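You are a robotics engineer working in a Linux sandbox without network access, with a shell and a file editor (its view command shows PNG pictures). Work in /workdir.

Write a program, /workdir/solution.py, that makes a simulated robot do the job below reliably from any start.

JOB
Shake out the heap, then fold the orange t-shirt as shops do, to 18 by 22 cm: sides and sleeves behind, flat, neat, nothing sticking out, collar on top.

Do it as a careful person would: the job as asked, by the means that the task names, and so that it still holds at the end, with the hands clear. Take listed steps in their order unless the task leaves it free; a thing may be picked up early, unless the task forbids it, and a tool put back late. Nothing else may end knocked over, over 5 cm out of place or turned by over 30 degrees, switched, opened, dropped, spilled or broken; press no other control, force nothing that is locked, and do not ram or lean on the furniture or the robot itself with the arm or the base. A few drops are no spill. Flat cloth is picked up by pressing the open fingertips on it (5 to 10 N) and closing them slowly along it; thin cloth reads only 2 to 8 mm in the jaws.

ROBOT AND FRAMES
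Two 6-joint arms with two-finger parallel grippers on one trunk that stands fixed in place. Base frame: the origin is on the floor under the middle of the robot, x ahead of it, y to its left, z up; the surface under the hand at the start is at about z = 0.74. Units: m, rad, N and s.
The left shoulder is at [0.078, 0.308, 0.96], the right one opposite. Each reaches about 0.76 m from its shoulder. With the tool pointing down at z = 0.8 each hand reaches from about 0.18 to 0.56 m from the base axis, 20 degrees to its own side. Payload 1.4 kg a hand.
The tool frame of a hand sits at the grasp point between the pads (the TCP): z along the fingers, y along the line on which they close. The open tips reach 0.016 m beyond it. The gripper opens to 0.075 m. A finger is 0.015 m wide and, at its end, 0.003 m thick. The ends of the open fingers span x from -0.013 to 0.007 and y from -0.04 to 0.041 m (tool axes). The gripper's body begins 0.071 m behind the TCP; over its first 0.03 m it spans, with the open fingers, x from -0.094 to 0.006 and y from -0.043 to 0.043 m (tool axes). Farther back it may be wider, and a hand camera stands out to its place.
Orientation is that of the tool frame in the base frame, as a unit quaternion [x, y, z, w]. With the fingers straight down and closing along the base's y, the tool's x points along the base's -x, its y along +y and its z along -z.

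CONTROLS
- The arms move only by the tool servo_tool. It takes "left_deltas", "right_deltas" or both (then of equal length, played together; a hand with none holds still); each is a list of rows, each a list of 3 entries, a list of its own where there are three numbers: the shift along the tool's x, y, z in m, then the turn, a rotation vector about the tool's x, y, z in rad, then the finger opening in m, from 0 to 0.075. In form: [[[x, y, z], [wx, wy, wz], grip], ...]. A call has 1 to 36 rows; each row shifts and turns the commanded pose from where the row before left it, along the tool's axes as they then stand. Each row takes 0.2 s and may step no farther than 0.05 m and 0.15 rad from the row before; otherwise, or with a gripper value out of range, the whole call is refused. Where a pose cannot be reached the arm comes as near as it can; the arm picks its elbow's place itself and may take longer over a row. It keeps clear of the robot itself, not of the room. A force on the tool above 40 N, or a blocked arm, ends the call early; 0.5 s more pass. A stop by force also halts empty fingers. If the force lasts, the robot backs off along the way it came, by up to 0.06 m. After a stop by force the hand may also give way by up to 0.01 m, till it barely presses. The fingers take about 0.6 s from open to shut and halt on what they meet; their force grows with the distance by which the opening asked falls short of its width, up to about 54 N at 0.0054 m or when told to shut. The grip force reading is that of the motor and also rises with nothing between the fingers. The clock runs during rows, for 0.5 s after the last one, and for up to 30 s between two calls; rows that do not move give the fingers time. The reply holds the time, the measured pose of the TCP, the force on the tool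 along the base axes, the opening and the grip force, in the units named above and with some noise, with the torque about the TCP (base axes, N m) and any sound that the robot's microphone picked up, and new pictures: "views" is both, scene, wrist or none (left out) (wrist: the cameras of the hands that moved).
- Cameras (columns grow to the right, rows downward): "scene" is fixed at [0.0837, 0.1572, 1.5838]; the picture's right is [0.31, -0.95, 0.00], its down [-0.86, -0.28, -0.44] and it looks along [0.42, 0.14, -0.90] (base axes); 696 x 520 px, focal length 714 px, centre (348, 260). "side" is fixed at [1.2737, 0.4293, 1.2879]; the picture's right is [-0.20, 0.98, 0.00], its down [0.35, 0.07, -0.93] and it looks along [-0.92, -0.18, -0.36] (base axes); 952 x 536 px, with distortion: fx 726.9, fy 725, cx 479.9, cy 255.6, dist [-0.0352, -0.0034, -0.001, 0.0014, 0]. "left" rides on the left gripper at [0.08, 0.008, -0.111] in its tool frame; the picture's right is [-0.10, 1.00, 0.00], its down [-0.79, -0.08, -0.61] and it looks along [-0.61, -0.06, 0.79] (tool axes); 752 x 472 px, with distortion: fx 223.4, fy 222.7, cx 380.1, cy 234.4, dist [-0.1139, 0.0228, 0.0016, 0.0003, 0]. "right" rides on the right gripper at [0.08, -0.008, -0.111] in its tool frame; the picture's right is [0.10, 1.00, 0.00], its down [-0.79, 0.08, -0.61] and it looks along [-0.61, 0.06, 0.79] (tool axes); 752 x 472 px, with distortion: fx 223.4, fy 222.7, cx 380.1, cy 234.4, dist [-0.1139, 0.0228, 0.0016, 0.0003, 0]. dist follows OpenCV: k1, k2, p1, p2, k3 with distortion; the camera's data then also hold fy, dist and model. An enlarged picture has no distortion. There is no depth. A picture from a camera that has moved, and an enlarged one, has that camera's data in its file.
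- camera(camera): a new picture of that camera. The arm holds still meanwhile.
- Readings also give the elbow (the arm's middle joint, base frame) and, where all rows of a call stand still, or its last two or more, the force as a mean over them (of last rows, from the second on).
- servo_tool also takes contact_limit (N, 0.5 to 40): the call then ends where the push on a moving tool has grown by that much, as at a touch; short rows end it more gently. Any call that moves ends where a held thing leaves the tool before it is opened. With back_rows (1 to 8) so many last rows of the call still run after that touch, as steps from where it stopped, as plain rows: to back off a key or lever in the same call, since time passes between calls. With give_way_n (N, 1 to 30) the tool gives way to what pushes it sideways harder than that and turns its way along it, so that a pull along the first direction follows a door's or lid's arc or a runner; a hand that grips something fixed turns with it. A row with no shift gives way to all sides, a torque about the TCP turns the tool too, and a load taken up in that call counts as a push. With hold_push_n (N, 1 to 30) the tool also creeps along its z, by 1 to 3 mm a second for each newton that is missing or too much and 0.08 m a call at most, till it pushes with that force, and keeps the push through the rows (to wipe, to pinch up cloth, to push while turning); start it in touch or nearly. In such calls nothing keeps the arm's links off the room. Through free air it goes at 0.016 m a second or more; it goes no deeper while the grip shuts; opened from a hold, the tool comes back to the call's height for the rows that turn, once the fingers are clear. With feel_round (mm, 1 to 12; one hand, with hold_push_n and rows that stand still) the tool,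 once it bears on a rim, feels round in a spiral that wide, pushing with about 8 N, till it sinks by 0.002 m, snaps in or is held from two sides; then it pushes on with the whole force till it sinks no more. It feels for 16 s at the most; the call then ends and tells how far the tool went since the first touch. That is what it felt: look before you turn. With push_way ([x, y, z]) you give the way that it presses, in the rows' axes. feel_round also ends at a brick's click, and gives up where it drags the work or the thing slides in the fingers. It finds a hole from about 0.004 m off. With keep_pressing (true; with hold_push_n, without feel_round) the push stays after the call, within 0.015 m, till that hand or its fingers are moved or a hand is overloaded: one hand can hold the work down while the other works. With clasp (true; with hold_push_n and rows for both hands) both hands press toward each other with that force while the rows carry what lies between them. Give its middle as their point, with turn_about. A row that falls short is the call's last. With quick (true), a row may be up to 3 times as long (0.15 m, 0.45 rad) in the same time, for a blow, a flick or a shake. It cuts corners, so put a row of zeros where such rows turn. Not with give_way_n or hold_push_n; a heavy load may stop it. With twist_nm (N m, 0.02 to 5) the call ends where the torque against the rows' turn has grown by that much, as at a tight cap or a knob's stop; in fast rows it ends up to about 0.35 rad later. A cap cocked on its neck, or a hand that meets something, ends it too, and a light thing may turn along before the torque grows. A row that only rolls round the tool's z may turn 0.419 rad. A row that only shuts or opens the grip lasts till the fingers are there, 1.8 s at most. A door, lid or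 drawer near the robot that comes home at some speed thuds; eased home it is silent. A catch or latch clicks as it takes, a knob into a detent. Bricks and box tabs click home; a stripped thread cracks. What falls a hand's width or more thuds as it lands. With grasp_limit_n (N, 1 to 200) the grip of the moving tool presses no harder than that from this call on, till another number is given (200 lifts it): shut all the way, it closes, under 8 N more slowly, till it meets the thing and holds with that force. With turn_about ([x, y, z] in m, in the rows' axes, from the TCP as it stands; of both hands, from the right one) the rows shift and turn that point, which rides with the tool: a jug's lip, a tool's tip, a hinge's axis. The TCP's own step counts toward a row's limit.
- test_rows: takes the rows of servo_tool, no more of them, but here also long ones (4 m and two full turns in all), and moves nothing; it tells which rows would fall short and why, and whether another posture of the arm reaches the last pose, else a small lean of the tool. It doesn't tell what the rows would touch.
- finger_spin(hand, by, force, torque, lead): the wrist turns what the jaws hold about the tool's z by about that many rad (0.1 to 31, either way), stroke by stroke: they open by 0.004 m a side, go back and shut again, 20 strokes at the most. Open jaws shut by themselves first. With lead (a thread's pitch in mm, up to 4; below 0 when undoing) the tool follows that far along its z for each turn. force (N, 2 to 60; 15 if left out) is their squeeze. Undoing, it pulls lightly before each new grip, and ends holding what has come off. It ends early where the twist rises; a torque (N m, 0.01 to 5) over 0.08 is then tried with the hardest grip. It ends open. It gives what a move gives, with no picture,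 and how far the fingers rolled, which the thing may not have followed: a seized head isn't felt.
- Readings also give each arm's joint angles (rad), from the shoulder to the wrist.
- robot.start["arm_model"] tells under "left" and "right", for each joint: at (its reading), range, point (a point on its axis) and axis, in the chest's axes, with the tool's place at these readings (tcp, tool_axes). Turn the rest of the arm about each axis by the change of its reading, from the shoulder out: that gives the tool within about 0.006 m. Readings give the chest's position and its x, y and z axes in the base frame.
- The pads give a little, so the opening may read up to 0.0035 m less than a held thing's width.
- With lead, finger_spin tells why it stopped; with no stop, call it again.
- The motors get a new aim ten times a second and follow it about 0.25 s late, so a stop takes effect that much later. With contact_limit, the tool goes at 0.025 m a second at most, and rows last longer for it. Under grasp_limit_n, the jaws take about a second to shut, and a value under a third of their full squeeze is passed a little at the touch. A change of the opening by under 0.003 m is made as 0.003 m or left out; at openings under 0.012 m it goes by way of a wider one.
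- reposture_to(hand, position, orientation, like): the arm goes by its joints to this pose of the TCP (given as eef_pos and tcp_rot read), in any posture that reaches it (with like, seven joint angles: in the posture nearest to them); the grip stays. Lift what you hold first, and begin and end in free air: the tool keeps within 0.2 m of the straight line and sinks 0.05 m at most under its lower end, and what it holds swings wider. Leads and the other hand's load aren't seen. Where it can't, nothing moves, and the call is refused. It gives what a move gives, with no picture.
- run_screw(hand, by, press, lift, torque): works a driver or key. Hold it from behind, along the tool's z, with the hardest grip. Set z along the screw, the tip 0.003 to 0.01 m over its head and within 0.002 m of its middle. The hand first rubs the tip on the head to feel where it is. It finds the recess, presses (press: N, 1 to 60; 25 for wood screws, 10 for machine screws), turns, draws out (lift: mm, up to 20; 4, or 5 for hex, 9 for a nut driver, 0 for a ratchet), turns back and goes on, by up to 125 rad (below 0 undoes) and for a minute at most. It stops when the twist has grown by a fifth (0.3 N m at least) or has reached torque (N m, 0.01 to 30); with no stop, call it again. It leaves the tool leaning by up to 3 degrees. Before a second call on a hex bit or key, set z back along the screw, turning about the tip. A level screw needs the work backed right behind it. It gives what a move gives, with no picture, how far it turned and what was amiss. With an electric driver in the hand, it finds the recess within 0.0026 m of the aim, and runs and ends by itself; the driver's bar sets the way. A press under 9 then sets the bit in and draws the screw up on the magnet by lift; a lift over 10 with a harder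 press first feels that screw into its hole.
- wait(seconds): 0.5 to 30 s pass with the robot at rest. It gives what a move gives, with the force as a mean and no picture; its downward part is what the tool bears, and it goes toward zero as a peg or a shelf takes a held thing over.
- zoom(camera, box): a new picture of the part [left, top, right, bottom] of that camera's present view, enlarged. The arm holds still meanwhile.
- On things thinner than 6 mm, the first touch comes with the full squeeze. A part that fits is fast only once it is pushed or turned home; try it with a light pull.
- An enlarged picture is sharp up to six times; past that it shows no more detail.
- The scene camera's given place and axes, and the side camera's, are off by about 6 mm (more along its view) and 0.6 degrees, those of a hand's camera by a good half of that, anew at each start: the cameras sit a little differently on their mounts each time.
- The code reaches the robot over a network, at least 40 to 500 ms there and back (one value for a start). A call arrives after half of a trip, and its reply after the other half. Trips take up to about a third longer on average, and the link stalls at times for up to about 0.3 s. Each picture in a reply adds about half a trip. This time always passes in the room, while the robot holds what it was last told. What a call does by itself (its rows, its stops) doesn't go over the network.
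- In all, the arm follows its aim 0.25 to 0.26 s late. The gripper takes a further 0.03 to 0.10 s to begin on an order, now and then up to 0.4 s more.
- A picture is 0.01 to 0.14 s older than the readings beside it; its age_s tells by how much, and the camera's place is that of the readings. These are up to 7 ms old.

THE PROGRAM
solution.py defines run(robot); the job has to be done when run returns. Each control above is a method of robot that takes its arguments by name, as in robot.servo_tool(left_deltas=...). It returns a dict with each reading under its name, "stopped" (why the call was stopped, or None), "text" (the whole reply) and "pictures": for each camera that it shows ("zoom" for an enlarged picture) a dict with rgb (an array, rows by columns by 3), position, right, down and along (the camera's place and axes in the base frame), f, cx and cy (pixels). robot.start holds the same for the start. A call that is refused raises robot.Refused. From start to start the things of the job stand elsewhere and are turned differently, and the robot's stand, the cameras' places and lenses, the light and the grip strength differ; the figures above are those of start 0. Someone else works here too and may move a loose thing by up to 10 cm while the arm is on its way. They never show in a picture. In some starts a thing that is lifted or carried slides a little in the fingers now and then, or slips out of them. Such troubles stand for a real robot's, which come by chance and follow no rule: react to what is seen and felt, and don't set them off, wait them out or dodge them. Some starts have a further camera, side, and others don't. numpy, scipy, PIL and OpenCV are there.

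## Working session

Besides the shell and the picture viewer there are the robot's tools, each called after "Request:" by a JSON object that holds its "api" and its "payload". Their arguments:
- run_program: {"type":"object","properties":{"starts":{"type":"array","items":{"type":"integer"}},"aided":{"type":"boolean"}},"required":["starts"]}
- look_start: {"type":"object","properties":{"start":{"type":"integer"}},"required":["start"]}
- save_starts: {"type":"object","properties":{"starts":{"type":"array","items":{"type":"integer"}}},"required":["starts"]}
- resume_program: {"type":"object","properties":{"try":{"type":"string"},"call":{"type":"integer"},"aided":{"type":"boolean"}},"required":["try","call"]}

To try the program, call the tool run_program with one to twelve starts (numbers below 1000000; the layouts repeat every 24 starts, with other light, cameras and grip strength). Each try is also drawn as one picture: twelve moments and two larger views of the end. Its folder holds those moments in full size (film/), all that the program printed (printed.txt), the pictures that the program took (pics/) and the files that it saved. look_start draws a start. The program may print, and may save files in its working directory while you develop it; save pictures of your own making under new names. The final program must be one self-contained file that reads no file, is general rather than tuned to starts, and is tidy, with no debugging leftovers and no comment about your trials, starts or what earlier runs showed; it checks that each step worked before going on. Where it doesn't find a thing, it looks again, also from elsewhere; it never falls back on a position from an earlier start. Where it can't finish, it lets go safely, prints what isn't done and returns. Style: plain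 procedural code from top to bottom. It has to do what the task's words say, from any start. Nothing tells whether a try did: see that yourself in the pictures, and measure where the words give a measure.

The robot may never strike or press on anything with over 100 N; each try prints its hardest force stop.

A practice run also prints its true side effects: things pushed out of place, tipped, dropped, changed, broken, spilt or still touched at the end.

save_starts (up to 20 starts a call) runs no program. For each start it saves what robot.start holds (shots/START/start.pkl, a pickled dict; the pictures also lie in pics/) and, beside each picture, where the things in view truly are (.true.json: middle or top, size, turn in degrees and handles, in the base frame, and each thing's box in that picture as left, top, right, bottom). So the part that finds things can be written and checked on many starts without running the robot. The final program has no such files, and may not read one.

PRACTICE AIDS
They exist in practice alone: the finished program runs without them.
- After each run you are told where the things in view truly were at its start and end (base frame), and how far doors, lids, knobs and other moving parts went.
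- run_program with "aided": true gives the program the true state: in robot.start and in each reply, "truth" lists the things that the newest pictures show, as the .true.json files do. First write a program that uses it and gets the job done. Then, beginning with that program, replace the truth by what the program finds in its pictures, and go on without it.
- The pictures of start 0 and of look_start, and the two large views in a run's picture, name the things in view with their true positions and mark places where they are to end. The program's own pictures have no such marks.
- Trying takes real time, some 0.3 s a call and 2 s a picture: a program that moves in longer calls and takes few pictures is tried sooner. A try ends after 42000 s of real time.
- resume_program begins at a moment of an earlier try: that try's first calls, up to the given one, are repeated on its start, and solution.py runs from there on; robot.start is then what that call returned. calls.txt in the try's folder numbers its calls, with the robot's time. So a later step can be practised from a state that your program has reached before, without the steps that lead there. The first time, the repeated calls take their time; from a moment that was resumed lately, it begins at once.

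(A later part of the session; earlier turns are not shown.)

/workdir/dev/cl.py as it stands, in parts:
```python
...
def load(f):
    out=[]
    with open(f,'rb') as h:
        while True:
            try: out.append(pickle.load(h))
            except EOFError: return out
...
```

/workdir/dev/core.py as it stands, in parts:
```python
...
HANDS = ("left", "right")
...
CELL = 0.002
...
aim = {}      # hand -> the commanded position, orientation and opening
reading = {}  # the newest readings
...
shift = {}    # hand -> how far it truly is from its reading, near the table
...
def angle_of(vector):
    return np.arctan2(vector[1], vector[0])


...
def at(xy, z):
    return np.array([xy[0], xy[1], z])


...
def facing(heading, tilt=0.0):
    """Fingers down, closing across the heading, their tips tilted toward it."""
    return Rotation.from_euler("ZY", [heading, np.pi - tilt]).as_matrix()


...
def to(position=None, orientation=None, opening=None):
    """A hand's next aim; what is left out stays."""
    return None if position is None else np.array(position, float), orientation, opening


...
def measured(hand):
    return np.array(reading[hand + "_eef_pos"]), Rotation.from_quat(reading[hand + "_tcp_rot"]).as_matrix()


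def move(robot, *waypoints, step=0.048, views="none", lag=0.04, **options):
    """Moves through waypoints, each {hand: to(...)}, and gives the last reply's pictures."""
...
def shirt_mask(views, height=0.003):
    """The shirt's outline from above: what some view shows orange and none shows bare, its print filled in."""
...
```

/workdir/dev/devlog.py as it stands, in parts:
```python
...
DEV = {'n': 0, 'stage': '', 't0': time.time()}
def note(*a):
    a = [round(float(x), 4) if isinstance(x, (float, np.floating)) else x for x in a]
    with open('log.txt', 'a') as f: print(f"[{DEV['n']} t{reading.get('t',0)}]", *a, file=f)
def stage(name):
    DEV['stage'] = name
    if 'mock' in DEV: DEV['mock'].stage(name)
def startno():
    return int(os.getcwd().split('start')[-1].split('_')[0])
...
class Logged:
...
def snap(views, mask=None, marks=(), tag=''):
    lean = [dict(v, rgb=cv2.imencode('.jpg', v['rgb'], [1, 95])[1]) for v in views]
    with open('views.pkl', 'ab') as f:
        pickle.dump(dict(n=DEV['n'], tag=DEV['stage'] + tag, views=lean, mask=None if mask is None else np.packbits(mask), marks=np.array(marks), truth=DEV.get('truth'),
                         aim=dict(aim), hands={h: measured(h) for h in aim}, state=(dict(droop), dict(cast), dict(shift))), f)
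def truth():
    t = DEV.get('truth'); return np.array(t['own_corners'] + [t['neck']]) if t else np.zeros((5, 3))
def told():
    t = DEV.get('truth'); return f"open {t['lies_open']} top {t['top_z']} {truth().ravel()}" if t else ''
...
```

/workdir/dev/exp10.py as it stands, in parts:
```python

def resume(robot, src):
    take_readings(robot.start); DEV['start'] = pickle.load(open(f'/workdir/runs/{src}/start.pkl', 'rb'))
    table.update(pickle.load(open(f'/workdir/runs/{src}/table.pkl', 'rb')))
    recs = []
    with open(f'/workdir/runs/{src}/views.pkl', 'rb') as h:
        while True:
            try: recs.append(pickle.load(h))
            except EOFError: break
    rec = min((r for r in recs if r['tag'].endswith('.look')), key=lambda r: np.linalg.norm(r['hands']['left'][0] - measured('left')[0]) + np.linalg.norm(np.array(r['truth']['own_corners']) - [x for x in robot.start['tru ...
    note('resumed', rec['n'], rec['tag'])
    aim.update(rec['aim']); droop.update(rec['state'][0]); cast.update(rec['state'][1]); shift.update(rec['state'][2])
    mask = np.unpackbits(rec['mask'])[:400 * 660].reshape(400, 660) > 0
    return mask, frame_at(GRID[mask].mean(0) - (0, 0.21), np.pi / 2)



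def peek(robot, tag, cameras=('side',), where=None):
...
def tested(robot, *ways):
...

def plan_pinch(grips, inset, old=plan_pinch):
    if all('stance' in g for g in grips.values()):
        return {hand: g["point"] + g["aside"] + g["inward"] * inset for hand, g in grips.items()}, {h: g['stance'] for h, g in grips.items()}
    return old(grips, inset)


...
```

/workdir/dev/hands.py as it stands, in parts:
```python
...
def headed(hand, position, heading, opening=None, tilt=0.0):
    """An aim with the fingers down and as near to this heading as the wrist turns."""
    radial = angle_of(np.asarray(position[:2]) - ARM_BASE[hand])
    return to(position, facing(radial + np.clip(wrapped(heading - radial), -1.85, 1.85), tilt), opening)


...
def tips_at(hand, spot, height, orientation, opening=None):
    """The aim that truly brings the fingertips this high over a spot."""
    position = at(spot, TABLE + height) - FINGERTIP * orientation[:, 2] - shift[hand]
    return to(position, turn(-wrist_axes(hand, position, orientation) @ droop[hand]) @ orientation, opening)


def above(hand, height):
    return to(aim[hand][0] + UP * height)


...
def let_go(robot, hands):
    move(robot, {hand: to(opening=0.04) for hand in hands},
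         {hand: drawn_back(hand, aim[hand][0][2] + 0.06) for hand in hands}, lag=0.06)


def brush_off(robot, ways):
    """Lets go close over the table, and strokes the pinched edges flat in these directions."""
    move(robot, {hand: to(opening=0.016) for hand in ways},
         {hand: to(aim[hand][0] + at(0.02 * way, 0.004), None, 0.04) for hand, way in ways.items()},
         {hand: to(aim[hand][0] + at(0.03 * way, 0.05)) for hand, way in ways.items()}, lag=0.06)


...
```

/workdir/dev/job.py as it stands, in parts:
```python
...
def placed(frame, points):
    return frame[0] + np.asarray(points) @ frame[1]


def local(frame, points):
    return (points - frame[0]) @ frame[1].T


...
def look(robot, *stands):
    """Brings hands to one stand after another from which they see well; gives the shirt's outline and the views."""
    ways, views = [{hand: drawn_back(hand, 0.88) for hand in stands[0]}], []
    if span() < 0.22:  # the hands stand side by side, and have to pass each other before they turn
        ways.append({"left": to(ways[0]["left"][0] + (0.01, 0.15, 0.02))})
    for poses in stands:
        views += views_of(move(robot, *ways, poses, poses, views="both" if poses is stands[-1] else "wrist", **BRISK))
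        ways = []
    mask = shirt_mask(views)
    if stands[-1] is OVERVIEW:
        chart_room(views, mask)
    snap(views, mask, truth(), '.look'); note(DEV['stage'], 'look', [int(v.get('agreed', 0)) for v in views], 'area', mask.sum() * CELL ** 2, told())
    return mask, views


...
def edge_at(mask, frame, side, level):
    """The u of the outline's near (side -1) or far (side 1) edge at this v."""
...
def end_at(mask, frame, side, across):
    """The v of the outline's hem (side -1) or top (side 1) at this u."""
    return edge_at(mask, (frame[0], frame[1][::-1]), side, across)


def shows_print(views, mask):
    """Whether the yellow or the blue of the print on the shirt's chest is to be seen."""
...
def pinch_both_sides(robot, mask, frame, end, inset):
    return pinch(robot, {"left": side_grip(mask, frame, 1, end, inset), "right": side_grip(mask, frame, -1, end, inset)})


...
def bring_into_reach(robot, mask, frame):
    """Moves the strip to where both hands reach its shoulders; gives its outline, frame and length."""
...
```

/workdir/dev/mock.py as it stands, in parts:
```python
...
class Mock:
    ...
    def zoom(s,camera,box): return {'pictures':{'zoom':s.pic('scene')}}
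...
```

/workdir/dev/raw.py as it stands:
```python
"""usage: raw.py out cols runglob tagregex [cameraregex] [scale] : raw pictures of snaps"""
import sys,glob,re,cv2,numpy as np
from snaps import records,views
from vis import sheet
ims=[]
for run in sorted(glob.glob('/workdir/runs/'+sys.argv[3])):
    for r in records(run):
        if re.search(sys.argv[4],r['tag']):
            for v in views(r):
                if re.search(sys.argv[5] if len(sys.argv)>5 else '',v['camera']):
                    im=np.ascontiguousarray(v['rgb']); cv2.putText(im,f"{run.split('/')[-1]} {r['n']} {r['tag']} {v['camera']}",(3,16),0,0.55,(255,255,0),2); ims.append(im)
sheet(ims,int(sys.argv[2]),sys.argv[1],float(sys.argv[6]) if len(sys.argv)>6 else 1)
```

View /workdir/view/a.png

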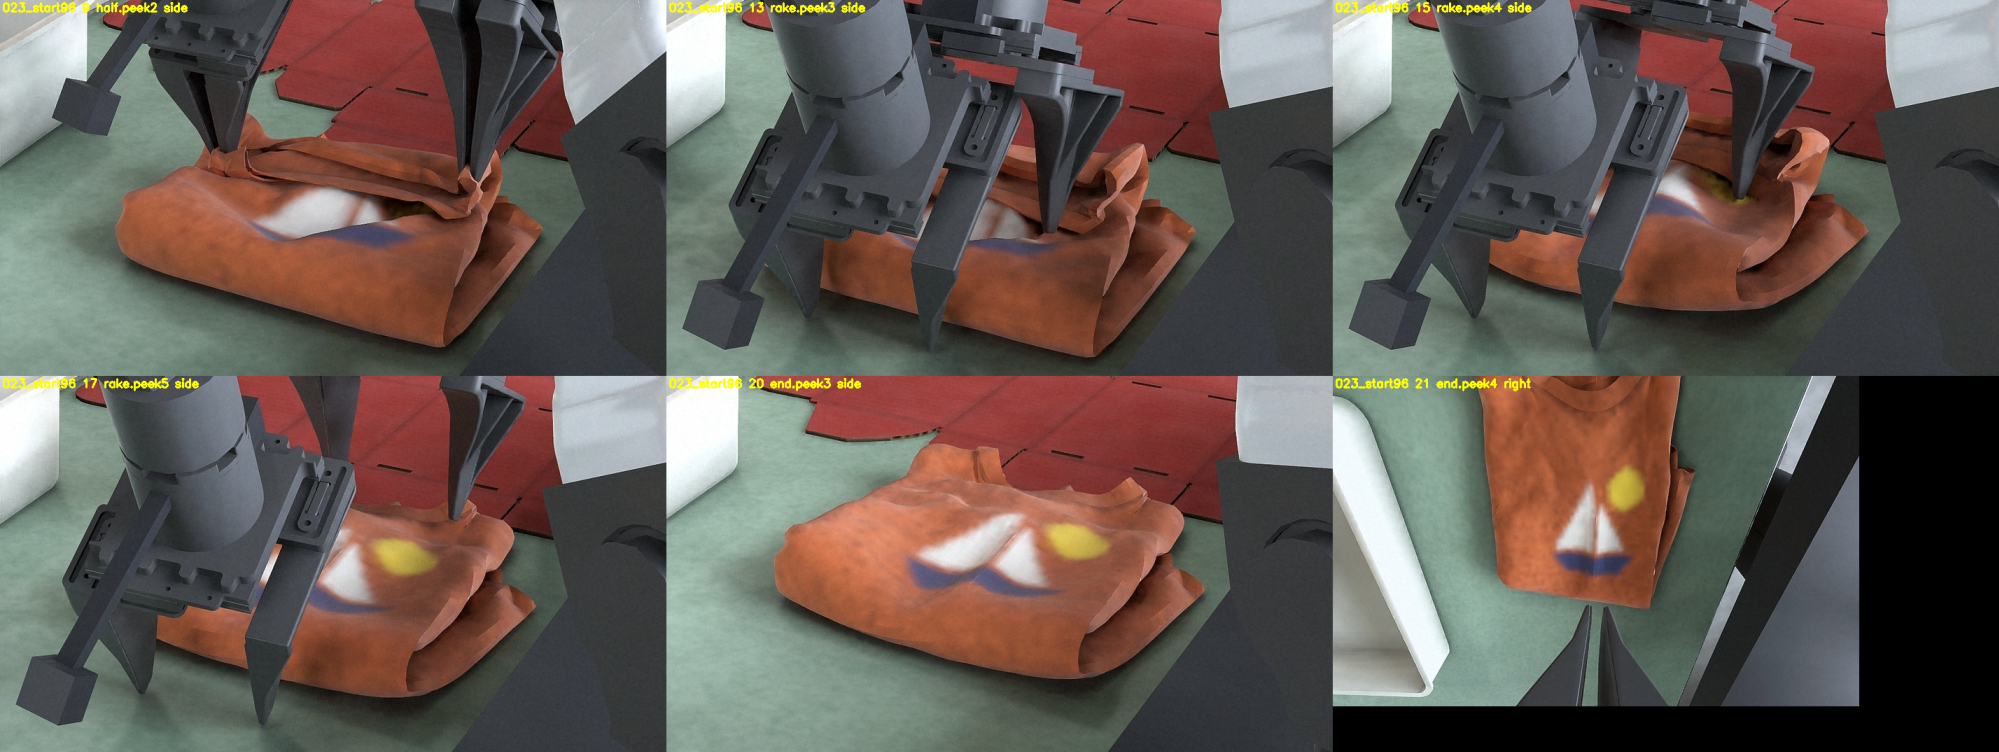

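```bash
cd /workdir/dev; cat cl.py; python - <<'E'
from cl import load
R=load('/workdir/runs/023_start96/calls.pkl')
for r in R[-6:]:
    print(r[0], r[1], round(r[4],1), r[3].get('truth'))
print([ (r[0],round(r[4])) for r in R])
E
cat ../runs/023_start96/calls.txt | tail -28; ls ../runs/023_start96 ../runs/023_start96/film
```

```text
import sys,pickle,numpy as np
np.set_printoptions(precision=3,suppress=True,linewidth=200)
def load(f):
    out=[]
    with open(f,'rb') as h:
        while True:
            try: out.append(pickle.load(h))
            except EOFError: return out
if __name__=='__main__':
    C=load(f'/workdir/runs/{sys.argv[1]}/calls.pkl')
    for n,name,kw,r,dt in C:
        if int(sys.argv[2])<=n<=int(sys.argv[3]):
            print(n,name,{k:(len(v) if isinstance(v,list) else v) for k,v in kw.items()},'t',r.get('t'),'real',round(dt))
            if len(sys.argv)>4: print('   ',r['text'][:int(sys.argv[4])].replace('\n',' | '))
            for h in ('left','right'):
                if h+'_deltas' in kw: print('    ',h,np.array(r[h+'_eef_pos']),r[h+'_width'],r[h+'_finger_force'],r[h+'_ft_force'])
16 servo_tool 30.1 [{'name': 'orange t-shirt', 'centre': [0.344, -0.068, 0.754], 'corners': [[0.431, -0.169, 0.752], [0.423, 0.024, 0.757], [0.249, 0.038, 0.757], [0.269, -0.196, 0.747]], 'top_z': 0.781, 'own_corners': [[0.393, -0.144, 0.744], [0.313, -0.122, 0.754], [0.417, -0.12, 0.751], [0.316, -0.105, 0.752]], 'lies_open': 0.29, 'neck': [0.351, -0.181, 0.745]}]
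17 zoom 3.0 [{'name': 'orange t-shirt', 'centre': [0.344, -0.068, 0.754], 'corners': [[0.431, -0.169, 0.753], [0.423, 0.024, 0.757], [0.249, 0.038, 0.757], [0.269, -0.196, 0.747]], 'top_z': 0.781, 'own_corners': [[0.393, -0.144, 0.744], [0.313, -0.122, 0.754], [0.417, -0.12, 0.751], [0.316, -0.105, 0.752]], 'lies_open': 0.29, 'neck': [0.351, -0.181, 0.745]}]
18 servo_tool 20.2 [{'name': 'orange t-shirt', 'centre': [0.344, -0.069, 0.754], 'corners': [[0.429, -0.174, 0.765], [0.423, 0.024, 0.757], [0.249, 0.038, 0.757], [0.269, -0.196, 0.747]], 'top_z': 0.781, 'own_corners': [[0.393, -0.144, 0.743], [0.313, -0.122, 0.754], [0.417, -0.12, 0.752], [0.316, -0.105, 0.752]], 'lies_open': 0.29, 'neck': [0.351, -0.181, 0.745]}]
19 servo_tool 13.2 [{'name': 'orange t-shirt', 'centre': [0.344, -0.069, 0.754], 'corners': [[0.429, -0.174, 0.765], [0.423, 0.024, 0.757], [0.249, 0.038, 0.757], [0.269, -0.196, 0.747]], 'top_z': 0.781, 'own_corners': [[0.393, -0.144, 0.743], [0.313, -0.122, 0.754], [0.417, -0.12, 0.752], [0.316, -0.105, 0.752]], 'lies_open': 0.29, 'neck': [0.351, -0.181, 0.745]}]
20 zoom 1.6 [{'name': 'orange t-shirt', 'centre': [0.344, -0.069, 0.754], 'corners': [[0.429, -0.174, 0.765], [0.423, 0.024, 0.757], [0.249, 0.038, 0.757], [0.269, -0.196, 0.747]], 'top_z': 0.781, 'own_corners': [[0.393, -0.144, 0.743], [0.313, -0.122, 0.754], [0.417, -0.12, 0.752], [0.316, -0.105, 0.752]], 'lies_open': 0.29, 'neck': [0.351, -0.181, 0.745]}]
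21 zoom 1.0 [{'name': 'orange t-shirt', 'centre': [0.344, -0.069, 0.754], 'corners': [[0.429, -0.174, 0.765], [0.423, 0.024, 0.757], [0.249, 0.038, 0.757], [0.269, -0.196, 0.747]], 'top_z': 0.781, 'own_corners': [[0.393, -0.144, 0.743], [0.313, -0.122, 0.754], [0.417, -0.12, 0.752], [0.316, -0.105, 0.752]], 'lies_open': 0.29, 'neck': [0.351, -0.181, 0.745]}]
[(1, 5), (2, 49), (3, 71), (4, 29), (5, 10), (6, 6), (7, 49), (8, 83), (9, 5), (10, 27), (11, 1), (12, 27), (13, 3), (14, 31), (15, 4), (16, 30), (17, 3), (18, 20), (19, 13), (20, 2), (21, 1)]
59 130.7 s servo_tool
60 133.5 s servo_tool
61 136.6 s servo_tool
62 138.6 s servo_tool
63 140.2 s servo_tool
64 142.4 s servo_tool
65 144.1 s servo_tool
66 146.4 s servo_tool
67 149.7 s servo_tool
68 152.5 s servo_tool
69 153.9 s servo_tool
70 155.9 s servo_tool
71 158.6 s servo_tool
72 161.7 s servo_tool
73 165.9 s servo_tool
74 166.0 s zoom
75 167.5 s servo_tool
76 167.6 s test_rows
77 170.7 s servo_tool
78 170.8 s zoom
79 172.4 s servo_tool
80 172.5 s zoom
81 174.0 s servo_tool
82 174.1 s zoom
83 175.1 s servo_tool
84 176.8 s servo_tool
85 177.2 s zoom
86 177.3 s zoom
../runs/023_start96:
calls.pkl
calls.txt
film
film.png
log.txt
pics
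printed.txt
solution.py
start.pkl
views.pkl

../runs/023_start96/film:
00_142s.png
01_144s.png
02_144s.png
03_152s.png
04_156s.png
05_156s.png
06_166s.png
07_166s.png
08_175s.png
09_177s.png
10_177s.png
11_177s.png
```

```bash
cd /workdir/dev; grep -h -A1 -E "\] fit" ../runs/017_start9[0-9]/log.txt | grep -E "profile|fit" | cut -c1-150 | head -40; grep -h -E "\] strip" ../runs/017_start*/log.txt
python - <<'E'
s=open('exp10.py').read()
head=s[:s.index('def plan_pinch')]
head=head.replace("def resume(robot, src):","def resume(robot, src, later=None):").replace("with open(f'/workdir/runs/{src}/views.pkl', 'rb') as h:","with open(f'/workdir/runs/{later or src}/views.pkl', 'rb') as h:")
open('exphead.py','w').write(head)
E
cat > exp11.py <<'E'

def arc(frame, length, held, arch, landing, short):
    ways = []
    for angle in np.linspace(0.55, np.pi, 8):
        ways.append({})
        for hand, side in zip(HANDS, (1, -1)):
            u, v = local(frame, held[hand][0]); radius = v - length / 2
            spot = placed(frame, (u + side * 0.018, length / 2 + radius * np.cos(angle) + short * angle / np.pi))
            ways[-1][hand] = tips_at(hand, spot, arch * radius * np.sin(angle) + landing * angle / np.pi, held[hand][1])
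    return ways


def end_look(robot, y):
    stage('end')
    mask, views = look(robot, {"left": headed("left", (0.36, y + 0.2, 1.0), -1.3, 0.0), "right": headed("right", (0.33, y - 0.1, 0.98), 1.57, 0.0)})
    size = np.array(cv2.minAreaRect(np.argwhere(mask).astype(np.float32))[1]) * CELL; note('END', size, mask.sum() * CELL ** 2 / size.prod(), shows_print(views, mask), told(), DEV['truth']['corners'])
    peek(robot, '6', where=(0.33, y - 0.02, 0.78))
    r = robot.zoom(camera='right', box=[250, 40, 510, 260]); snap([dict(r['pictures']['zoom'], camera='right')], None, truth(), '.peek7')


def half_side(robot, mask, frame, length, arch=0.6, landing=0.035, short=0.05, inset=0.018):
    stage('half')
    held = pinch_both_sides(robot, mask, frame, 1, inset); note('held', [local(frame, held[h][0]) for h in HANDS], length)
    move(robot, *arc(frame, length, held, arch, landing, short), step=0.035); note(DEV['truth']['corners'])
    let_go(robot, HANDS)


def smooth(robot, frame, pin, start, height):
    stage('rake')
    turned = angle_of(frame[1][0]); rad = np.radians
    where = at(placed(frame, (0, 0.06)), 0.785)
    plan = [((pin + 0.04, 0.1), (start + 0.02, 0.085)), ((pin + 0.035, 0.07), (start + 0.008, 0.04)), ((pin + 0.03, 0.06), (start, height)), ((pin, 0.035), (pin - 0.055, height)), ((pin, 0.002), (pin - 0.06, height)), ((pin, 0.002), (pin - 0.062, height))]
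    for lt, rt in ((0.55, 0.4), (0.55, 0.55), (0.62, 0.55), (0.62, 0.62), (0.68, 0.68)):
        stances = {'left': facing(turned - np.pi / 2, lt), 'right': facing(turned + np.pi / 2, rt)}
        ways = [{'left': tips_at('left', placed(frame, (0.07, pin + 0.04)), 0.1, stances['left'], 0.06), 'right': to()}]
        ways += [{h: tips_at(h, placed(frame, (0, v)), z, stances[h], 0.07) for h, (v, z) in zip(HANDS, both)} for both in plan]
        text = tested(robot, *ways); note('pin', lt, rt, text[:300].replace('\n', ' | '))
        if 'every row' in text: break
    peek(robot, '2', where=where); note(DEV['truth']['corners'])
    move(robot, *ways, step=0.035); note('force', reading['left_ft_force'], reading['right_ft_force']); peek(robot, '3', where=where); note(DEV['truth']['corners'])
    move(robot, {'right': tips_at('right', placed(frame, (0, 0.02)), height - 0.002, stances['right'])}, {'right': tips_at('right', placed(frame, (0, -0.04)), height - 0.004, stances['right'])}, step=0.025); peek(robot, '4', where=where)
    move(robot, {h: above(h, 0.06) for h in HANDS})


def run(robot):
    global LANE
    LANE = 0.325
    robot = Logged(robot); n = startno()
    mask, frame = resume(robot, f'017_start{n}', '023_start96' if n == 96 else None)
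    mask, frame, length = bring_into_reach(robot, mask, frame)
    short = 0.07
    half_side(robot, mask, frame, length, short=short)
    smooth(robot, frame, length / 2 - 0.075 + short / 2, short + 0.075, 0.024)
    end_look(robot, frame[0][1] + 0.1)
E
cat core.py hands.py job.py devlog.py exphead.py exp11.py > ../solution.py; cat mockr.py
```

```text
[40 t91.3] fit 0.0047 [0.321 0.123] 96 face_up False true -1.0
[40 t91.3]   profile [0.005 0.442] [-0.129 -0.125 -0.098 -0.079 -0.064 -0.05  -0.034  0.155  0.158  0.157  0.155  0.216  0.234  0.146]
[51 t119.5] fit 0.0049 [0.289 0.151] 91 face_up True true 1.0
[51 t119.5]   profile [0.001 0.423] [-0.087 -0.08  -0.078 -0.075 -0.072 -0.07  -0.067  0.159  0.158  0.158  0.158  0.2    0.236  0.19 ]
[62 t147.7] fit 0.0034 [0.317 0.183] 91 face_up False true -1.0
[62 t147.7]   profile [0.001 0.429] [-0.088 -0.086 -0.085 -0.085 -0.082 -0.082 -0.077  0.154  0.156  0.157  0.159  0.204  0.242  0.173]
[41 t89.0] fit 0.0049 [0.321 0.168] 94 face_up False true -1.0
[41 t89.0]   profile [0.008 0.443] [-0.111 -0.126 -0.095 -0.071 -0.047 -0.029 -0.02   0.155  0.157  0.157  0.155  0.204  0.231  0.151]
[51 t112.0] fit 0.0037 [0.278 0.161] 89 face_up True true 1.0
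[51 t112.0]   profile [-0.003  0.438] [-0.077 -0.076 -0.071 -0.071 -0.068 -0.067 -0.068  0.16   0.158  0.159  0.155  0.199  0.235  0.162]
[61 t135.7] fit 0.0055 [0.31  0.168] 89 face_up False true -1.0
[61 t135.7]   profile [0.001 0.437] [-0.082 -0.083 -0.085 -0.086 -0.084 -0.084 -0.088  0.156  0.159  0.157  0.154  0.199  0.232  0.152]
[45 t111.3] fit 0.0056 [0.287 0.129] 84 face_up True true 1.0
[45 t111.3]   profile [-0.01   0.412] [-0.098 -0.081 -0.078 -0.079 -0.078 -0.078 -0.082  0.152  0.156  0.158  0.157  0.158  0.223  0.213]
[57 t146.2] fit 0.003 [0.342 0.129] 91 face_up False true -1.0
[57 t146.2]   profile [0.002 0.431] [-0.092 -0.093 -0.093 -0.092 -0.092 -0.091 -0.09   0.152  0.157  0.159  0.158  0.2    0.239  0.181]
[39 t104.6] fit 0.0033 [0.334 0.112] 92 face_up False true -1.0
[39 t104.6]   profile [0.004 0.433] [-0.135 -0.114 -0.096 -0.088 -0.08  -0.071 -0.063  0.159  0.158  0.158  0.157  0.201  0.239  0.175]
[49 t132.4] fit 0.0034 [0.293 0.126] 89 face_up True true 1.0
[49 t132.4]   profile [0.003 0.428] [-0.076 -0.075 -0.078 -0.081 -0.081 -0.084 -0.091  0.156  0.155  0.156  0.159  0.199  0.234  0.181]
[60 t161.0] fit 0.0038 [0.326 0.147] 87 face_up False true -1.0
[60 t161.0]   profile [0.003 0.431] [-0.091 -0.092 -0.095 -0.095 -0.097 -0.101 -0.105  0.157  0.158  0.159  0.158  0.201  0.236  0.165]
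[44 t104.3] fit 0.0102 [0.332 0.151] 91 face_up True true 1.0
[44 t104.3]   profile [0.008 0.421] [-0.137 -0.115 -0.1   -0.092 -0.085 -0.081 -0.08   0.143  0.165  0.156  0.148  0.197  0.237  0.193]
[114 t272.3] fit 0.0068 [0.337 0.154] 96 face_up False true -1.0
[114 t272.3]   profile [0.014 0.42 ] [-0.126 -0.098 -0.088 -0.081 -0.069 -0.056 -0.048  0.158  0.155  0.156  0.158  0.201  0.238  0.19 ]
[42 t86.7] fit 0.0049 [0.277 0.149] 84 face_up True true 1.0
[42 t86.7]   profile [0.003 0.413] [-0.094 -0.076 -0.074 -0.073 -0.067 -0.069 -0.073  0.151  0.155  0.159  0.158  0.194  0.23   0.206]
[53 t111.7] fit 0.0038 [0.304 0.125] 89 face_up False true -1.0
[53 t111.7]   profile [0.002 0.422] [-0.073 -0.078 -0.077 -0.076 -0.076 -0.075 -0.076  0.159  0.158  0.157  0.156  0.2    0.231  0.186]
[41 t85.6] fit 0.0035 [0.33  0.134] 92 face_up False true -1.0
[41 t85.6]   profile [-0.001  0.442] [-0.144 -0.123 -0.101 -0.087 -0.073 -0.058 -0.043  0.155  0.159  0.157  0.156  0.202  0.242  0.163]
[51 t113.6] fit 0.0033 [0.285 0.127] 87 face_up True true 1.0
[51 t113.6]   profile [0.    0.429] [-0.064 -0.067 -0.07  -0.073 -0.074 -0.077 -0.084  0.154  0.154  0.155  0.158  0.197  0.237  0.178]
[61 t136.9] fit 0.0108 [0.412 0.15 ] 118 face_up False true -1.0
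[61 t136.9]   profile [0.003 0.431] [-0.064 -0.153 -0.128 -0.095 -0.062 -0.03   0.003  0.148  0.157  0.168  0.271  0.249  0.218  0.172]
[43 t108.4] fit 0.0068 [0.317 0.175] 87 face_up False true -1.0
[43 t108.4]   profile [0.013 0.426] [-0.101 -0.099 -0.094 -0.095 -0.096 -0.095 -0.1    0.153  0.153  0.156  0.155  0.2    0.231  0.172]
[55 t145.6] fit 0.0033 [0.307 0.15 ] 94 face_up True true 1.0
[55 t145.6]   profile [-0.001  0.436] [-0.097 -0.088 -0.083 -0.077 -0.07  -0.066 -0.058  0.153  0.157  0.155  0.157  0.205  0.242  0.174]
[73 t182.5] strip [0.337 0.154] 90 0.4218
[78 t196.8] strip [ 0.4   -0.034] 106 0.3359
[74 t174.6] strip [0.332 0.188] 90 0.4204
[79 t187.7] strip [ 0.313 -0.134] 89 0.4212
[73 t168.0] strip [0.329 0.174] 91 0.427
[78 t180.8] strip [ 0.328 -0.139] 96 0.4287
[83 t190.2] strip [ 0.325 -0.136] 93 0.4326
[69 t178.0] strip [0.354 0.136] 91 0.4223
[74 t191.9] strip [ 0.31  -0.138] 87 0.4235
[66 t178.1] strip [0.335 0.154] 90 0.4182
[71 t192.4] strip [ 0.314 -0.13 ] 87 0.4137
[65 t144.1] strip [0.327 0.132] 90 0.4201
[70 t156.5] strip [ 0.325 -0.122] 90 0.4076
[78 t213.6] strip [0.346 0.2  ] 91 0.4206
[83 t228.2] strip [ 0.318 -0.12 ] 91 0.4111
[65 t174.0] strip [0.347 0.2  ] 94 0.4228
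[70 t188.9] strip [ 0.309 -0.12 ] 90 0.4059
"""dry run of a resume experiment: mockr.py start call [tryno]"""
import sys,os,shutil,pickle,numpy as np
from mock import *
from cl import load
n,call=sys.argv[1],int(sys.argv[2]); tr=sys.argv[3] if len(sys.argv)>3 else '000'
src=sys.argv[4] if len(sys.argv)>4 else '017'
d=f'/tmp/{tr}_start{n}'; shutil.rmtree(d,ignore_errors=True); os.makedirs(d); os.chdir(d)
G={}; exec(compile(open('/workdir/solution.py').read(),'/workdir/solution.py','exec'),G); m=Mock(G)
rec=[r for r in load(f'/workdir/runs/{src}_start{n}/views.pkl') if r['n']==call][-1]
for h in m.pose: m.pose[h]=list(rec['aim'][h])
mask=np.unpackbits(rec['mask'])[:400*660].reshape(400,660)
c=max(cv2.findContours(mask,cv2.RETR_EXTERNAL,cv2.CHAIN_APPROX_SIMPLE)[0],key=len)[:,0]
m.show(G['GRID'][c[:,1],c[:,0]]); m.name='half'
m.start=m.reply([]); m.start['truth']=[rec['truth']]
old=G['resume']
def res(*a):
    out=old(*a); G['cast'].clear(); G['table'].pop('scene_error')
    for h in G['droop']: G['droop'][h]=np.zeros(3)
    return out
G['resume']=res
G['run'](m); print('time',m.t); os.system('cut -c1-150 log.txt')
```

```bash
cd /workdir/dev; python mockr.py 96 70 2>&1 | tail -22
```

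```text
Traceback (most recent call last):
  File "/workdir/dev/mockr.py", line 21, in <module>
    G['run'](m); print('time',m.t); os.system('cut -c1-150 log.txt')
    ~~~~~~~~^^^
  File "/workdir/solution.py", line 1269, in run
    half_side(robot, mask, frame, length, short=short)
    ~~~~~~~~~^^^^^^^^^^^^^^^^^^^^^^^^^^^^^^^^^^^^^^^^^
  File "/workdir/solution.py", line 1241, in half_side
    move(robot, *arc(frame, length, held, arch, landing, short), step=0.035); note(DEV['truth']['corners'])
                                                                                   ~~~~~~~~~~~~^^^^^^^^^^^
KeyError: 'corners'
```

Request:
{"api": "resume_program", "payload": {"try": "023_start96", "call": 70, "aided": true}}

```text
start 96: the program ran to its end; ended at 181 s after 15 calls; force stops 0; side effects: none; picture: runs/024_start96/film.png
truly, at the start (base frame, m): orange t-shirt middle [0.417, 0.351, 0.772], its own corners (two of the hem, then the upper outer ends) [[0.496, 0.355, 0.741], [0.424, 0.346, 0.741], [0.368, 0.449, 0.741], [0.472, 0.274, 0.741]], the middle of its top edge [0.333, 0.373, 0.745], 20% lying open; red mailer left inner wall middle [0.34, -0.158, 0.741], turned to 0.0 degrees (shut 90.0, open 0.0); red mailer left wall top middle [0.34, -0.193, 0.741], turned to 0.0 degrees (shut 90.0, open 0.0); red mailer left outer wall middle [0.34, -0.229, 0.741], turned to -0.0 degrees (shut 90.0, open 0.0); red mailer left front ear middle [0.255, -0.241, 0.741], turned to -0.0 degrees (shut 90.0, open 0.0); red mailer left back ear middle [0.425, -0.241, 0.741], turned to 0.0 degrees (shut 90.0, open 0.0); red mailer left lid wing middle [0.511, -0.249, 0.741], turned to 0.0 degrees (shut 90.0, open 0.0); enamel basin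 middle [0.654, 0.015, 0.78], turned -88.0 degrees
truly, at the end (base frame, m): orange t-shirt middle [0.341, -0.048, 0.754], its own corners (two of the hem, then the upper outer ends) [[0.396, -0.133, 0.745], [0.325, -0.124, 0.755], [0.418, -0.079, 0.756], [0.323, -0.068, 0.749]], the middle of its top edge [0.36, -0.148, 0.748], 28% lying open; red mailer left inner wall middle [0.34, -0.158, 0.741], turned to 0.0 degrees (shut 90.0, open 0.0); red mailer left wall top middle [0.34, -0.193, 0.741], turned to 0.0 degrees (shut 90.0, open 0.0); red mailer left outer wall middle [0.34, -0.229, 0.741], turned to -0.0 degrees (shut 90.0, open 0.0); red mailer left front ear middle [0.255, -0.241, 0.741], turned to -0.0 degrees (shut 90.0, open 0.0); red mailer left back ear middle [0.425, -0.241, 0.741], turned to 0.0 degrees (shut 90.0, open 0.0); red mailer left lid wing middle [0.511, -0.249, 0.741], turned to 0.0 degrees (shut 90.0, open 0.0); red mailer middle [0.34, -0.35, 0.741], turned -90.0 degrees; red mailer front wall middle [0.254, -0.35, 0.741], turned to -0.0 degrees (shut 90.0, open 0.0); red mailer back wall middle [0.427, -0.35, 0.741], turned to -0.0 degrees (shut 90.0, open 0.0); red mailer lid middle [0.511, -0.35, 0.741], turned to 0.0 degrees (shut 90.0, open 0.0); enamel basin middle [0.654, 0.015, 0.78], turned -88.0 degrees; red mailer tuck flap middle [0.593, -0.35, 0.741], turned to 0.0 degrees (shut 90.0, open 0.0); red mailer right outer wall middle [0.34, -0.471, 0.741], turned to -0.0 degrees (shut 90.0, open 0.0); red mailer right back ear middle [0.425, -0.459, 0.741], turned to -0.0 degrees (shut 90.0, open 0.0); red mailer right lid wing middle [0.511, -0.451, 0.741], turned to 0.0 degrees (shut 90.0, open 0.0)
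truly, parts that move: red mailer left inner wall turns from 90 (shut) to 0 (open) degrees: 0 at the start, 0 to 0 on the way, 0 at the end; red mailer left wall top turns from 90 (shut) to 0 (open) degrees: 0 at the start, 0 to 0 on the way, 0 at the end; red mailer left outer wall turns from 90 (shut) to 0 (open) degrees: -0 at the start, -0 to -0 on the way, -0 at the end; red mailer left front ear turns from 90 (shut) to 0 (open) degrees: -0 at the start, -0 to -0 on the way, -0 at the end; red mailer left back ear turns from 90 (shut) to 0 (open) degrees: 0 at the start, 0 to 0 on the way, 0 at the end; red mailer left lid wing turns from 90 (shut) to 0 (open) degrees: 0 at the start, 0 to 0 on the way, 0 at the end; red mailer front wall turns from 90 (shut) to 0 (open) degrees: 0 at the start, 0 to 0 on the way, -0 at the end; red mailer back wall turns from 90 (shut) to 0 (open) degrees: -0 at the start, -0 to -0 on the way, -0 at the end
```

```bash
cd /workdir/dev; cat ../runs/024_start96/log.txt; python raw.py a.png 3 '024_*' 'peek' '' 0.7
```

```text
[0 t155.9] resumed 5 drag.look
[0 t155.9]   profile [-0.01  0.41] [-0.082 -0.088 -0.089 -0.089 -0.089 -0.088 -0.086  0.082  0.09   0.093  0.091  0.089  0.088  0.086]
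[0 t155.9] strip [ 0.33  -0.123] 90 0.4081
[1 t158.4]   pinch left [0.412 0.254] moved [-0.044 -0.   ] agreed 25.0 shift [ 3.557 -0.881  0.497]
[1 t158.4]   pinch right [0.242 0.268] moved [3.972 0.028] agreed 6.0 shift [0.258 0.206 0.   ]
[2 t161.6]   closed left bite 0.028 0.009 head -90 tilt 0.52 off 0 lag [-0.859 -1.832 17.884] 13.0 w 0.0034 53.9
[2 t161.6]   closed right bite 0.028 0.009 head 90 tilt 0.52 off 0 lag [ 8.402 19.89  31.751] 5.1 w 0.0031 45.6
[2 t161.6] held [array([0.056, 0.377]), array([-0.054,  0.392])] 0.4081
[3 t165.6] [[0.412, -0.115, 0.742], [0.423, 0.064, 0.763], [0.236, 0.064, 0.767], [0.233, -0.107, 0.747]]
[5 t171.6] pin 0.55 0.4 left hand would fall short: row 3, 4, 5, 6, 7 (row 3: the arm would meet the other arm; short by 0.026 m and 0.0 rad; another posture of the arm reaches the last pose) | right hand would fall short: row 2, 3 (row 2: the arm would meet the other arm; short by 0.014 m and 0.017 rad; no clear posture rea
[6 t171.6] pin 0.55 0.55 every row is in reach
[7 t171.6]   peek 2 [0.403 0.024 0.846] [ 0.257 -0.076  0.847] 0.0403 0.04 open 0.25 top 0.8 [ 0.382 -0.118  0.745  0.307 -0.106  0.759  0.404 -0.055  0.77   0.315 -0.046  0.751  0.329 -0.008  0.77 ]
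[7 t171.6] [[0.412, -0.115, 0.742], [0.423, 0.066, 0.763], [0.236, 0.064, 0.766], [0.233, -0.107, 0.746]]
[8 t175.6] force [0.8, 1.6, 4.5] [-0.5, -0.1, -0.9]
[9 t175.6]   peek 3 [0.336 0.052 0.763] [ 0.317 -0.037  0.771] 0.0701 0.0698 open 0.24 top 0.801 [ 0.394 -0.129  0.746  0.316 -0.118  0.763  0.411 -0.069  0.767  0.319 -0.06   0.749  0.334 -0.038  0.76 ]
[9 t175.6] [[0.424, -0.119, 0.747], [0.412, 0.055, 0.765], [0.237, 0.043, 0.762], [0.236, -0.123, 0.743]]
[11 t177.8]   peek 4 [0.336 0.051 0.763] [ 0.331 -0.168  0.773] 0.0704 0.0698 open 0.28 top 0.779 [ 0.396 -0.133  0.745  0.325 -0.124  0.755  0.418 -0.079  0.756  0.323 -0.068  0.749  0.36  -0.148  0.748]
[13 t180.4] end look [0, 60, 79] area 0.0421 open 0.28 top 0.779 [ 0.396 -0.133  0.745  0.325 -0.124  0.755  0.418 -0.079  0.756  0.323 -0.068  0.749  0.36  -0.148  0.748]
[13 t180.4]   print [np.int64(581), np.int64(607), np.int64(106)]
[13 t180.4] END [0.212 0.234] 0.8481 True open 0.28 top 0.779 [ 0.396 -0.133  0.745  0.325 -0.124  0.755  0.418 -0.079  0.756  0.323 -0.068  0.749  0.36  -0.148  0.748] [[0.441, -0.121, 0.763], [0.413, 0.051, 0.769], [0.236, 0.033, 0.764], [0.282, -0.178, 0.748]]
[14 t180.4]   peek 6 [0.358 0.177 0.997] [ 0.331 -0.121  0.981] 0.0307 0.0295 open 0.28 top 0.779 [ 0.396 -0.133  0.745  0.325 -0.124  0.755  0.418 -0.079  0.756  0.323 -0.068  0.749  0.36  -0.148  0.748]
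```

View /workdir/view/a.png

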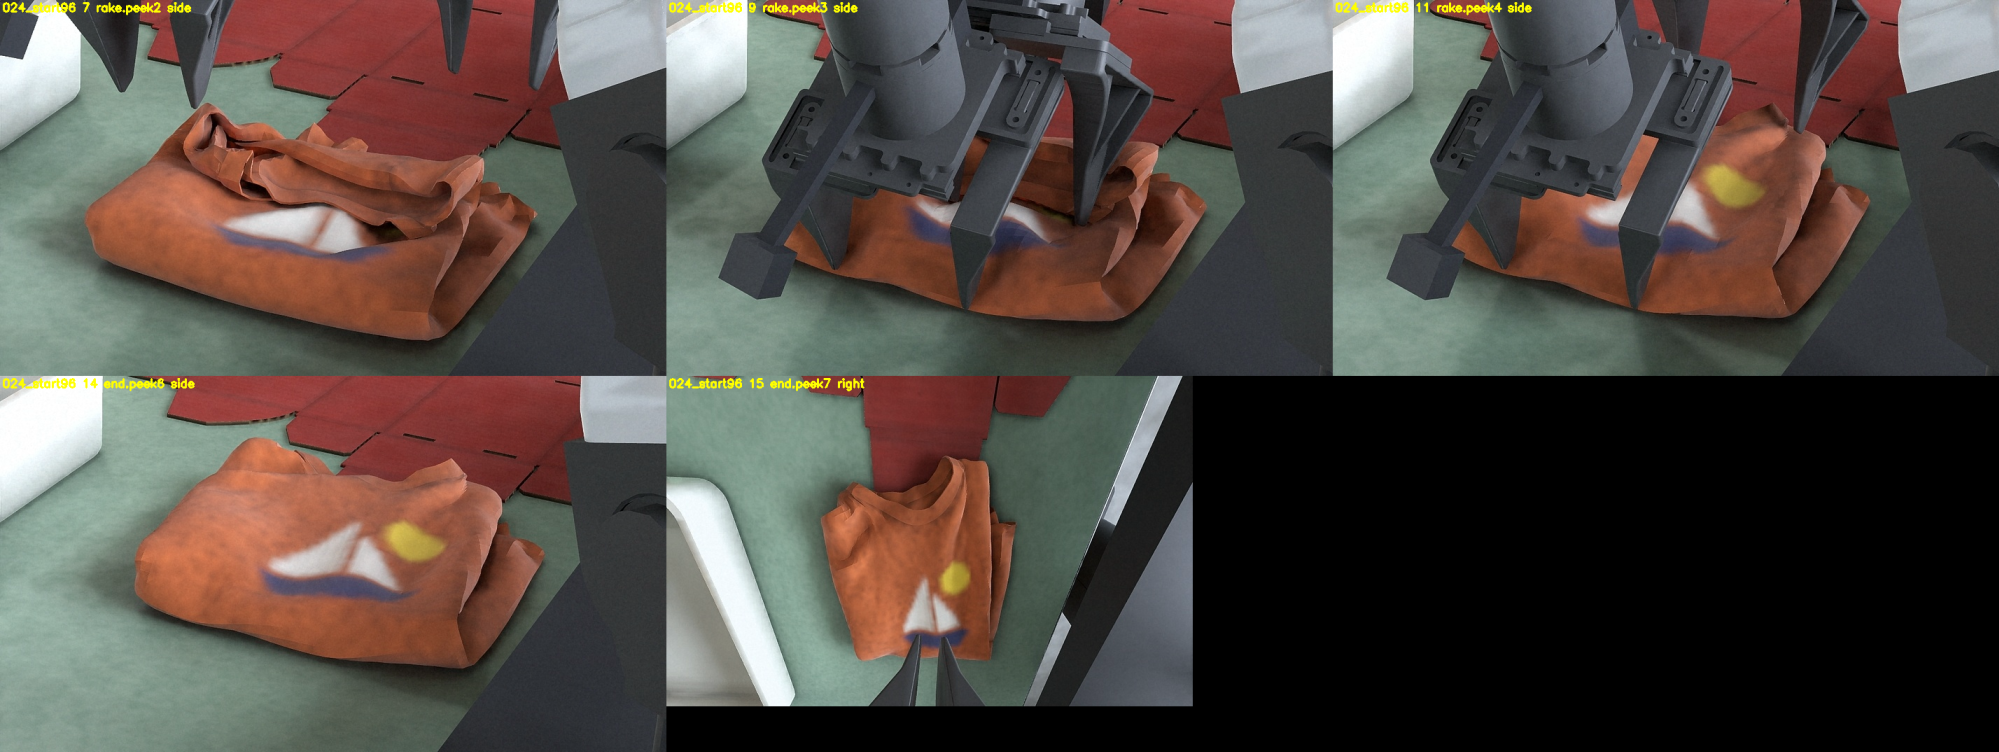

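```bash
cd /workdir/dev; python - <<'E'
s=open('exp11.py').read()
a=s.index('def half_side'); 
new='''def half_side(robot, mask, frame, length, arch=0.6, landing=0.035, short=0.05, inset=0.018):
    stage('half')
    held = pinch_both_sides(robot, mask, frame, 1, inset); note('held', [local(frame, held[h][0]) for h in HANDS], length)
    move(robot, *arc(frame, length, held, arch, landing, short), step=0.035); note(DEV['truth'].get('corners'), [(measured(h)[0], measured(h)[0] - aim[h][0]) for h in HANDS])
    brush_off(robot, {'left': frame[1][0], 'right': -frame[1][0]})


def top(robot, tag, camera='right', box=(250, 40, 510, 260)):
    r = robot.zoom(camera=camera, box=list(box)); snap([dict(r['pictures']['zoom'], camera=camera)], None, truth(), '.peek' + tag)


def smooth(robot, frame, pin, start, height):
    stage('rake')
    turned = angle_of(frame[1][0]); rad = np.radians
    where = at(placed(frame, (0, 0.06)), 0.785)
    y = frame[0][1] + 0.1
    mask, views = look(robot, {"left": headed("left", (0.36, y + 0.16, 0.93), -1.57, 0.07, 0.3), "right": headed("right", (0.33, y - 0.06, 0.93), 1.57, 0.07, 0.2)})
    top(robot, '1', box=(220, 0, 540, 270)); peek(robot, '2', where=where); note(DEV['truth'].get('corners'))
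    mask = shirt_mask(views, 0.02)
    note('fold seen', [end_at(mask, frame, 1, u) for u in (-0.06, 0, 0.06)], 'edges', [edge_at(mask, frame, s, 0.14) for s in (-1, 1)])
    for tilt in (0.55, 0.6, 0.65, 0.7):
        stances = {'left': facing(turned - np.pi / 2, tilt), 'right': facing(turned + np.pi / 2, tilt)}
        both = lambda *vz: {h: tips_at(h, placed(frame, (0, v)), z, stances[h], 0.07) for h, (v, z) in zip(HANDS, vz)}
        for gap in (0.06, 0.05, 0.04, 0.03, 0.02):
            text = tested(robot, both((pin + 0.03, 0.08), (pin - gap - 0.02, 0.09)), both((pin, 0.03), (pin - gap, 0.06)), both((pin, -0.002), (pin - gap, 0.05)), both((pin, -0.002), (pin - gap, height)))
            note('pin', tilt, gap, text[:200].replace('\\n', ' | '))
            if 'every row' not in text: break
        if gap < pin - start - 0.008: break
    move(robot, both((pin + 0.03, 0.08), (start - 0.02, 0.09)), both((pin + 0.002, 0.05), (start - 0.005, 0.07)), both((pin + 0.002, 0.045), (start - 0.003, 0.06)), step=0.04)
    lag = {h: measured(h)[0] - aim[h][0] for h in HANDS}; note('lag', lag, shift)
    for v in views: shift[v['camera']] = v['error'][3:] + lag[v['camera']] if v['camera'] in HANDS else 0
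    move(robot, both((pin, 0.02), (start, 0.06)), both((pin, -0.004), (start, 0.045)), both((pin, -0.004), (start, height)), step=0.03)
    note('force', reading['left_ft_force'], reading['right_ft_force'], [measured(h)[0] - aim[h][0] for h in HANDS]); peek(robot, '3', where=where); note(DEV['truth'].get('corners'))
    move(robot, {'right': tips_at('right', placed(frame, (0, 0.05)), height, stances['right'])}, step=0.025)
    lag = measured('right')[0] - aim['right'][0]; note('lag', lag); peek(robot, '4', where=where)
    shift['right'] = views[-1]['error'][3:] + lag
    move(robot, {'right': tips_at('right', placed(frame, (0, -0.05)), height - 0.004, stances['right'])}, step=0.025); peek(robot, '5', where=where)
    move(robot, {h: above(h, 0.06) for h in HANDS})


def run(robot):
    global LANE
    LANE = 0.325
    robot = Logged(robot); n = startno()
    mask, frame = resume(robot, f'017_start{n}', '023_start96' if n == 96 else None)
    mask, frame, length = bring_into_reach(robot, mask, frame)
    short = 0.06
    half_side(robot, mask, frame, length, short=short)
    smooth(robot, frame, length / 2 - 0.075 + short / 2, short + 0.055, 0.02)
    end_look(robot, frame[0][1] + 0.1)
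'''
open('exp12.py','w').write(s[:a].replace("DEV['truth']['corners']","DEV['truth'].get('corners')")+new)
E
cat core.py hands.py job.py devlog.py exphead.py exp12.py > ../solution.py; python mockr.py 96 70 2>&1 | tail -32
```

```text
[0 t0]   profile [-0.01  0.41] [-0.082 -0.088 -0.089 -0.089 -0.089 -0.088 -0.086  0.082  0.09   0.093  0.091  0.089  0.088  0.086]
[0 t0] strip [ 0.33  -0.123] 90 0.4081
[1 t2.5]   pinch left [0.412 0.254] moved [-0.03 -0.  ] agreed 0.0 shift [0. 0. 0.]
[1 t2.5]   pinch right [0.242 0.268] moved [-4.028 -0.028] agreed 0.0 shift [0. 0. 0.]
[2 t4.6]   closed left bite 0.028 0.009 head -90 tilt 0.52 off 0 lag [0. 0. 0.] 0 w 0.004 50.0
[2 t4.6]   closed right bite 0.028 0.009 head 90 tilt 0.52 off 0 lag [0. 0. 0.] 0 w 0.004 50.0
[2 t4.6] held [array([0.056, 0.377]), array([-0.062,  0.392])] 0.4081
[3 t8.7] None [(array([ 0.404, -0.024,  0.789]), array([ 0., -0.,  0.])), (array([ 0.25 , -0.056,  0.789]), array([0., 0., 0.]))]
[5 t11.9] rake look [0, 0, 0] area 0.0709 open 0.9 top 0.75 [0. 0. 0. 0. 0. 0. 0. 0. 0. 0. 0. 0. 0. 0. 0.]
[7 t11.9]   peek 2 [0.36  0.137 0.93 ] [ 0.33  -0.083  0.93 ] 0.07 0.07 open 0.9 top 0.75 [0. 0. 0. 0. 0. 0. 0. 0. 0. 0. 0. 0. 0. 0. 0.]
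[7 t11.9] None
[7 t11.9] fold seen [np.float64(0.37771733794512513), np.float64(0.36538197521863297), np.float64(0.3629550415520477)] edges [np.float64(-0.0833060749
[8 t11.9] pin 0.55 0.06 every row is in reach
[9 t11.9] pin 0.55 0.05 every row is in reach
[10 t11.9] pin 0.55 0.04 every row is in reach
[11 t11.9] pin 0.55 0.03 every row is in reach
[12 t11.9] pin 0.55 0.02 every row is in reach
[13 t13.8] lag {'left': array([-0., -0.,  0.]), 'right': array([0., 0., 0.])} {'left': array([0., 0., 0.]), 'right': array([0., 0., 0.])}
[14 t15.1] force [0, 0, 0] [0, 0, 0] [array([-0., -0.,  0.]), array([0., 0., 0.])]
[15 t15.1]   peek 3 [0.329 0.044 0.75 ] [ 0.33  -0.017  0.774] 0.07 0.07 open 0.9 top 0.75 [0. 0. 0. 0. 0. 0. 0. 0. 0. 0. 0. 0. 0. 0. 0.]
[15 t15.1] None
[16 t16.4] lag [0. 0. 0.]
[17 t16.4]   peek 4 [0.329 0.044 0.75 ] [ 0.33  -0.082  0.774] 0.07 0.07 open 0.9 top 0.75 [0. 0. 0. 0. 0. 0. 0. 0. 0. 0. 0. 0. 0. 0. 0.]
[19 t17.9]   peek 5 [0.329 0.044 0.75 ] [ 0.331 -0.182  0.77 ] 0.07 0.07 open 0.9 top 0.75 [0. 0. 0. 0. 0. 0. 0. 0. 0. 0. 0. 0. 0. 0. 0.]
[21 t20.7] end look [0, 0, 0] area 0.0715 open 0.9 top 0.75 [0. 0. 0. 0. 0. 0. 0. 0. 0. 0. 0. 0. 0. 0. 0.]
[21 t20.7]   print [np.int64(0), np.int64(0), np.int64(0)]
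[21 t20.7] END [0.428 0.182] 0.9179 False open 0.9 top 0.75 [0. 0. 0. 0. 0. 0. 0. 0. 0. 0. 0. 0. 0. 0. 0.] None
[22 t20.7]   peek 6 [0.36  0.177 1.   ] [ 0.33  -0.123  0.98 ] 0.004 0.004 open 0.9 top 0.75 [0. 0. 0. 0. 0. 0. 0. 0. 0. 0. 0. 0. 0. 0. 0.]
CLOSE half 13.8 0.003
CLOSE half 13.8 0.011
CLOSE half 13.8 0.015
time 20.700000000000003
```

```bash
cd /workdir/dev; sed -i 's/    if span() < 0.22:/    if span() < 0.24:/' job.py; sed -i 's/(0.36, y + 0.16, 0.93), -1.57, 0.07, 0.3)/(0.36, y + 0.17, 0.93), -1.57, 0.07, 0.35)/; s/(0.33, y - 0.06, 0.93), 1.57, 0.07, 0.2)/(0.33, y - 0.06, 0.93), 1.57, 0.07, 0.25)/' exp12.py; cat core.py hands.py job.py devlog.py exphead.py exp12.py > ../solution.py; python mockr.py 96 70 2>&1 | tail -5
```

```text
[22 t21.3]   peek 6 [0.36  0.177 1.   ] [ 0.33  -0.123  0.98 ] 0.004 0.004 open 0.9 top 0.75 [0. 0. 0. 0. 0. 0. 0. 0. 0. 0. 0. 0. 0. 0. 0.]
CLOSE half 14.0 0.003
CLOSE half 14.0 0.011
CLOSE half 14.0 0.015
time 21.300000000000004
```

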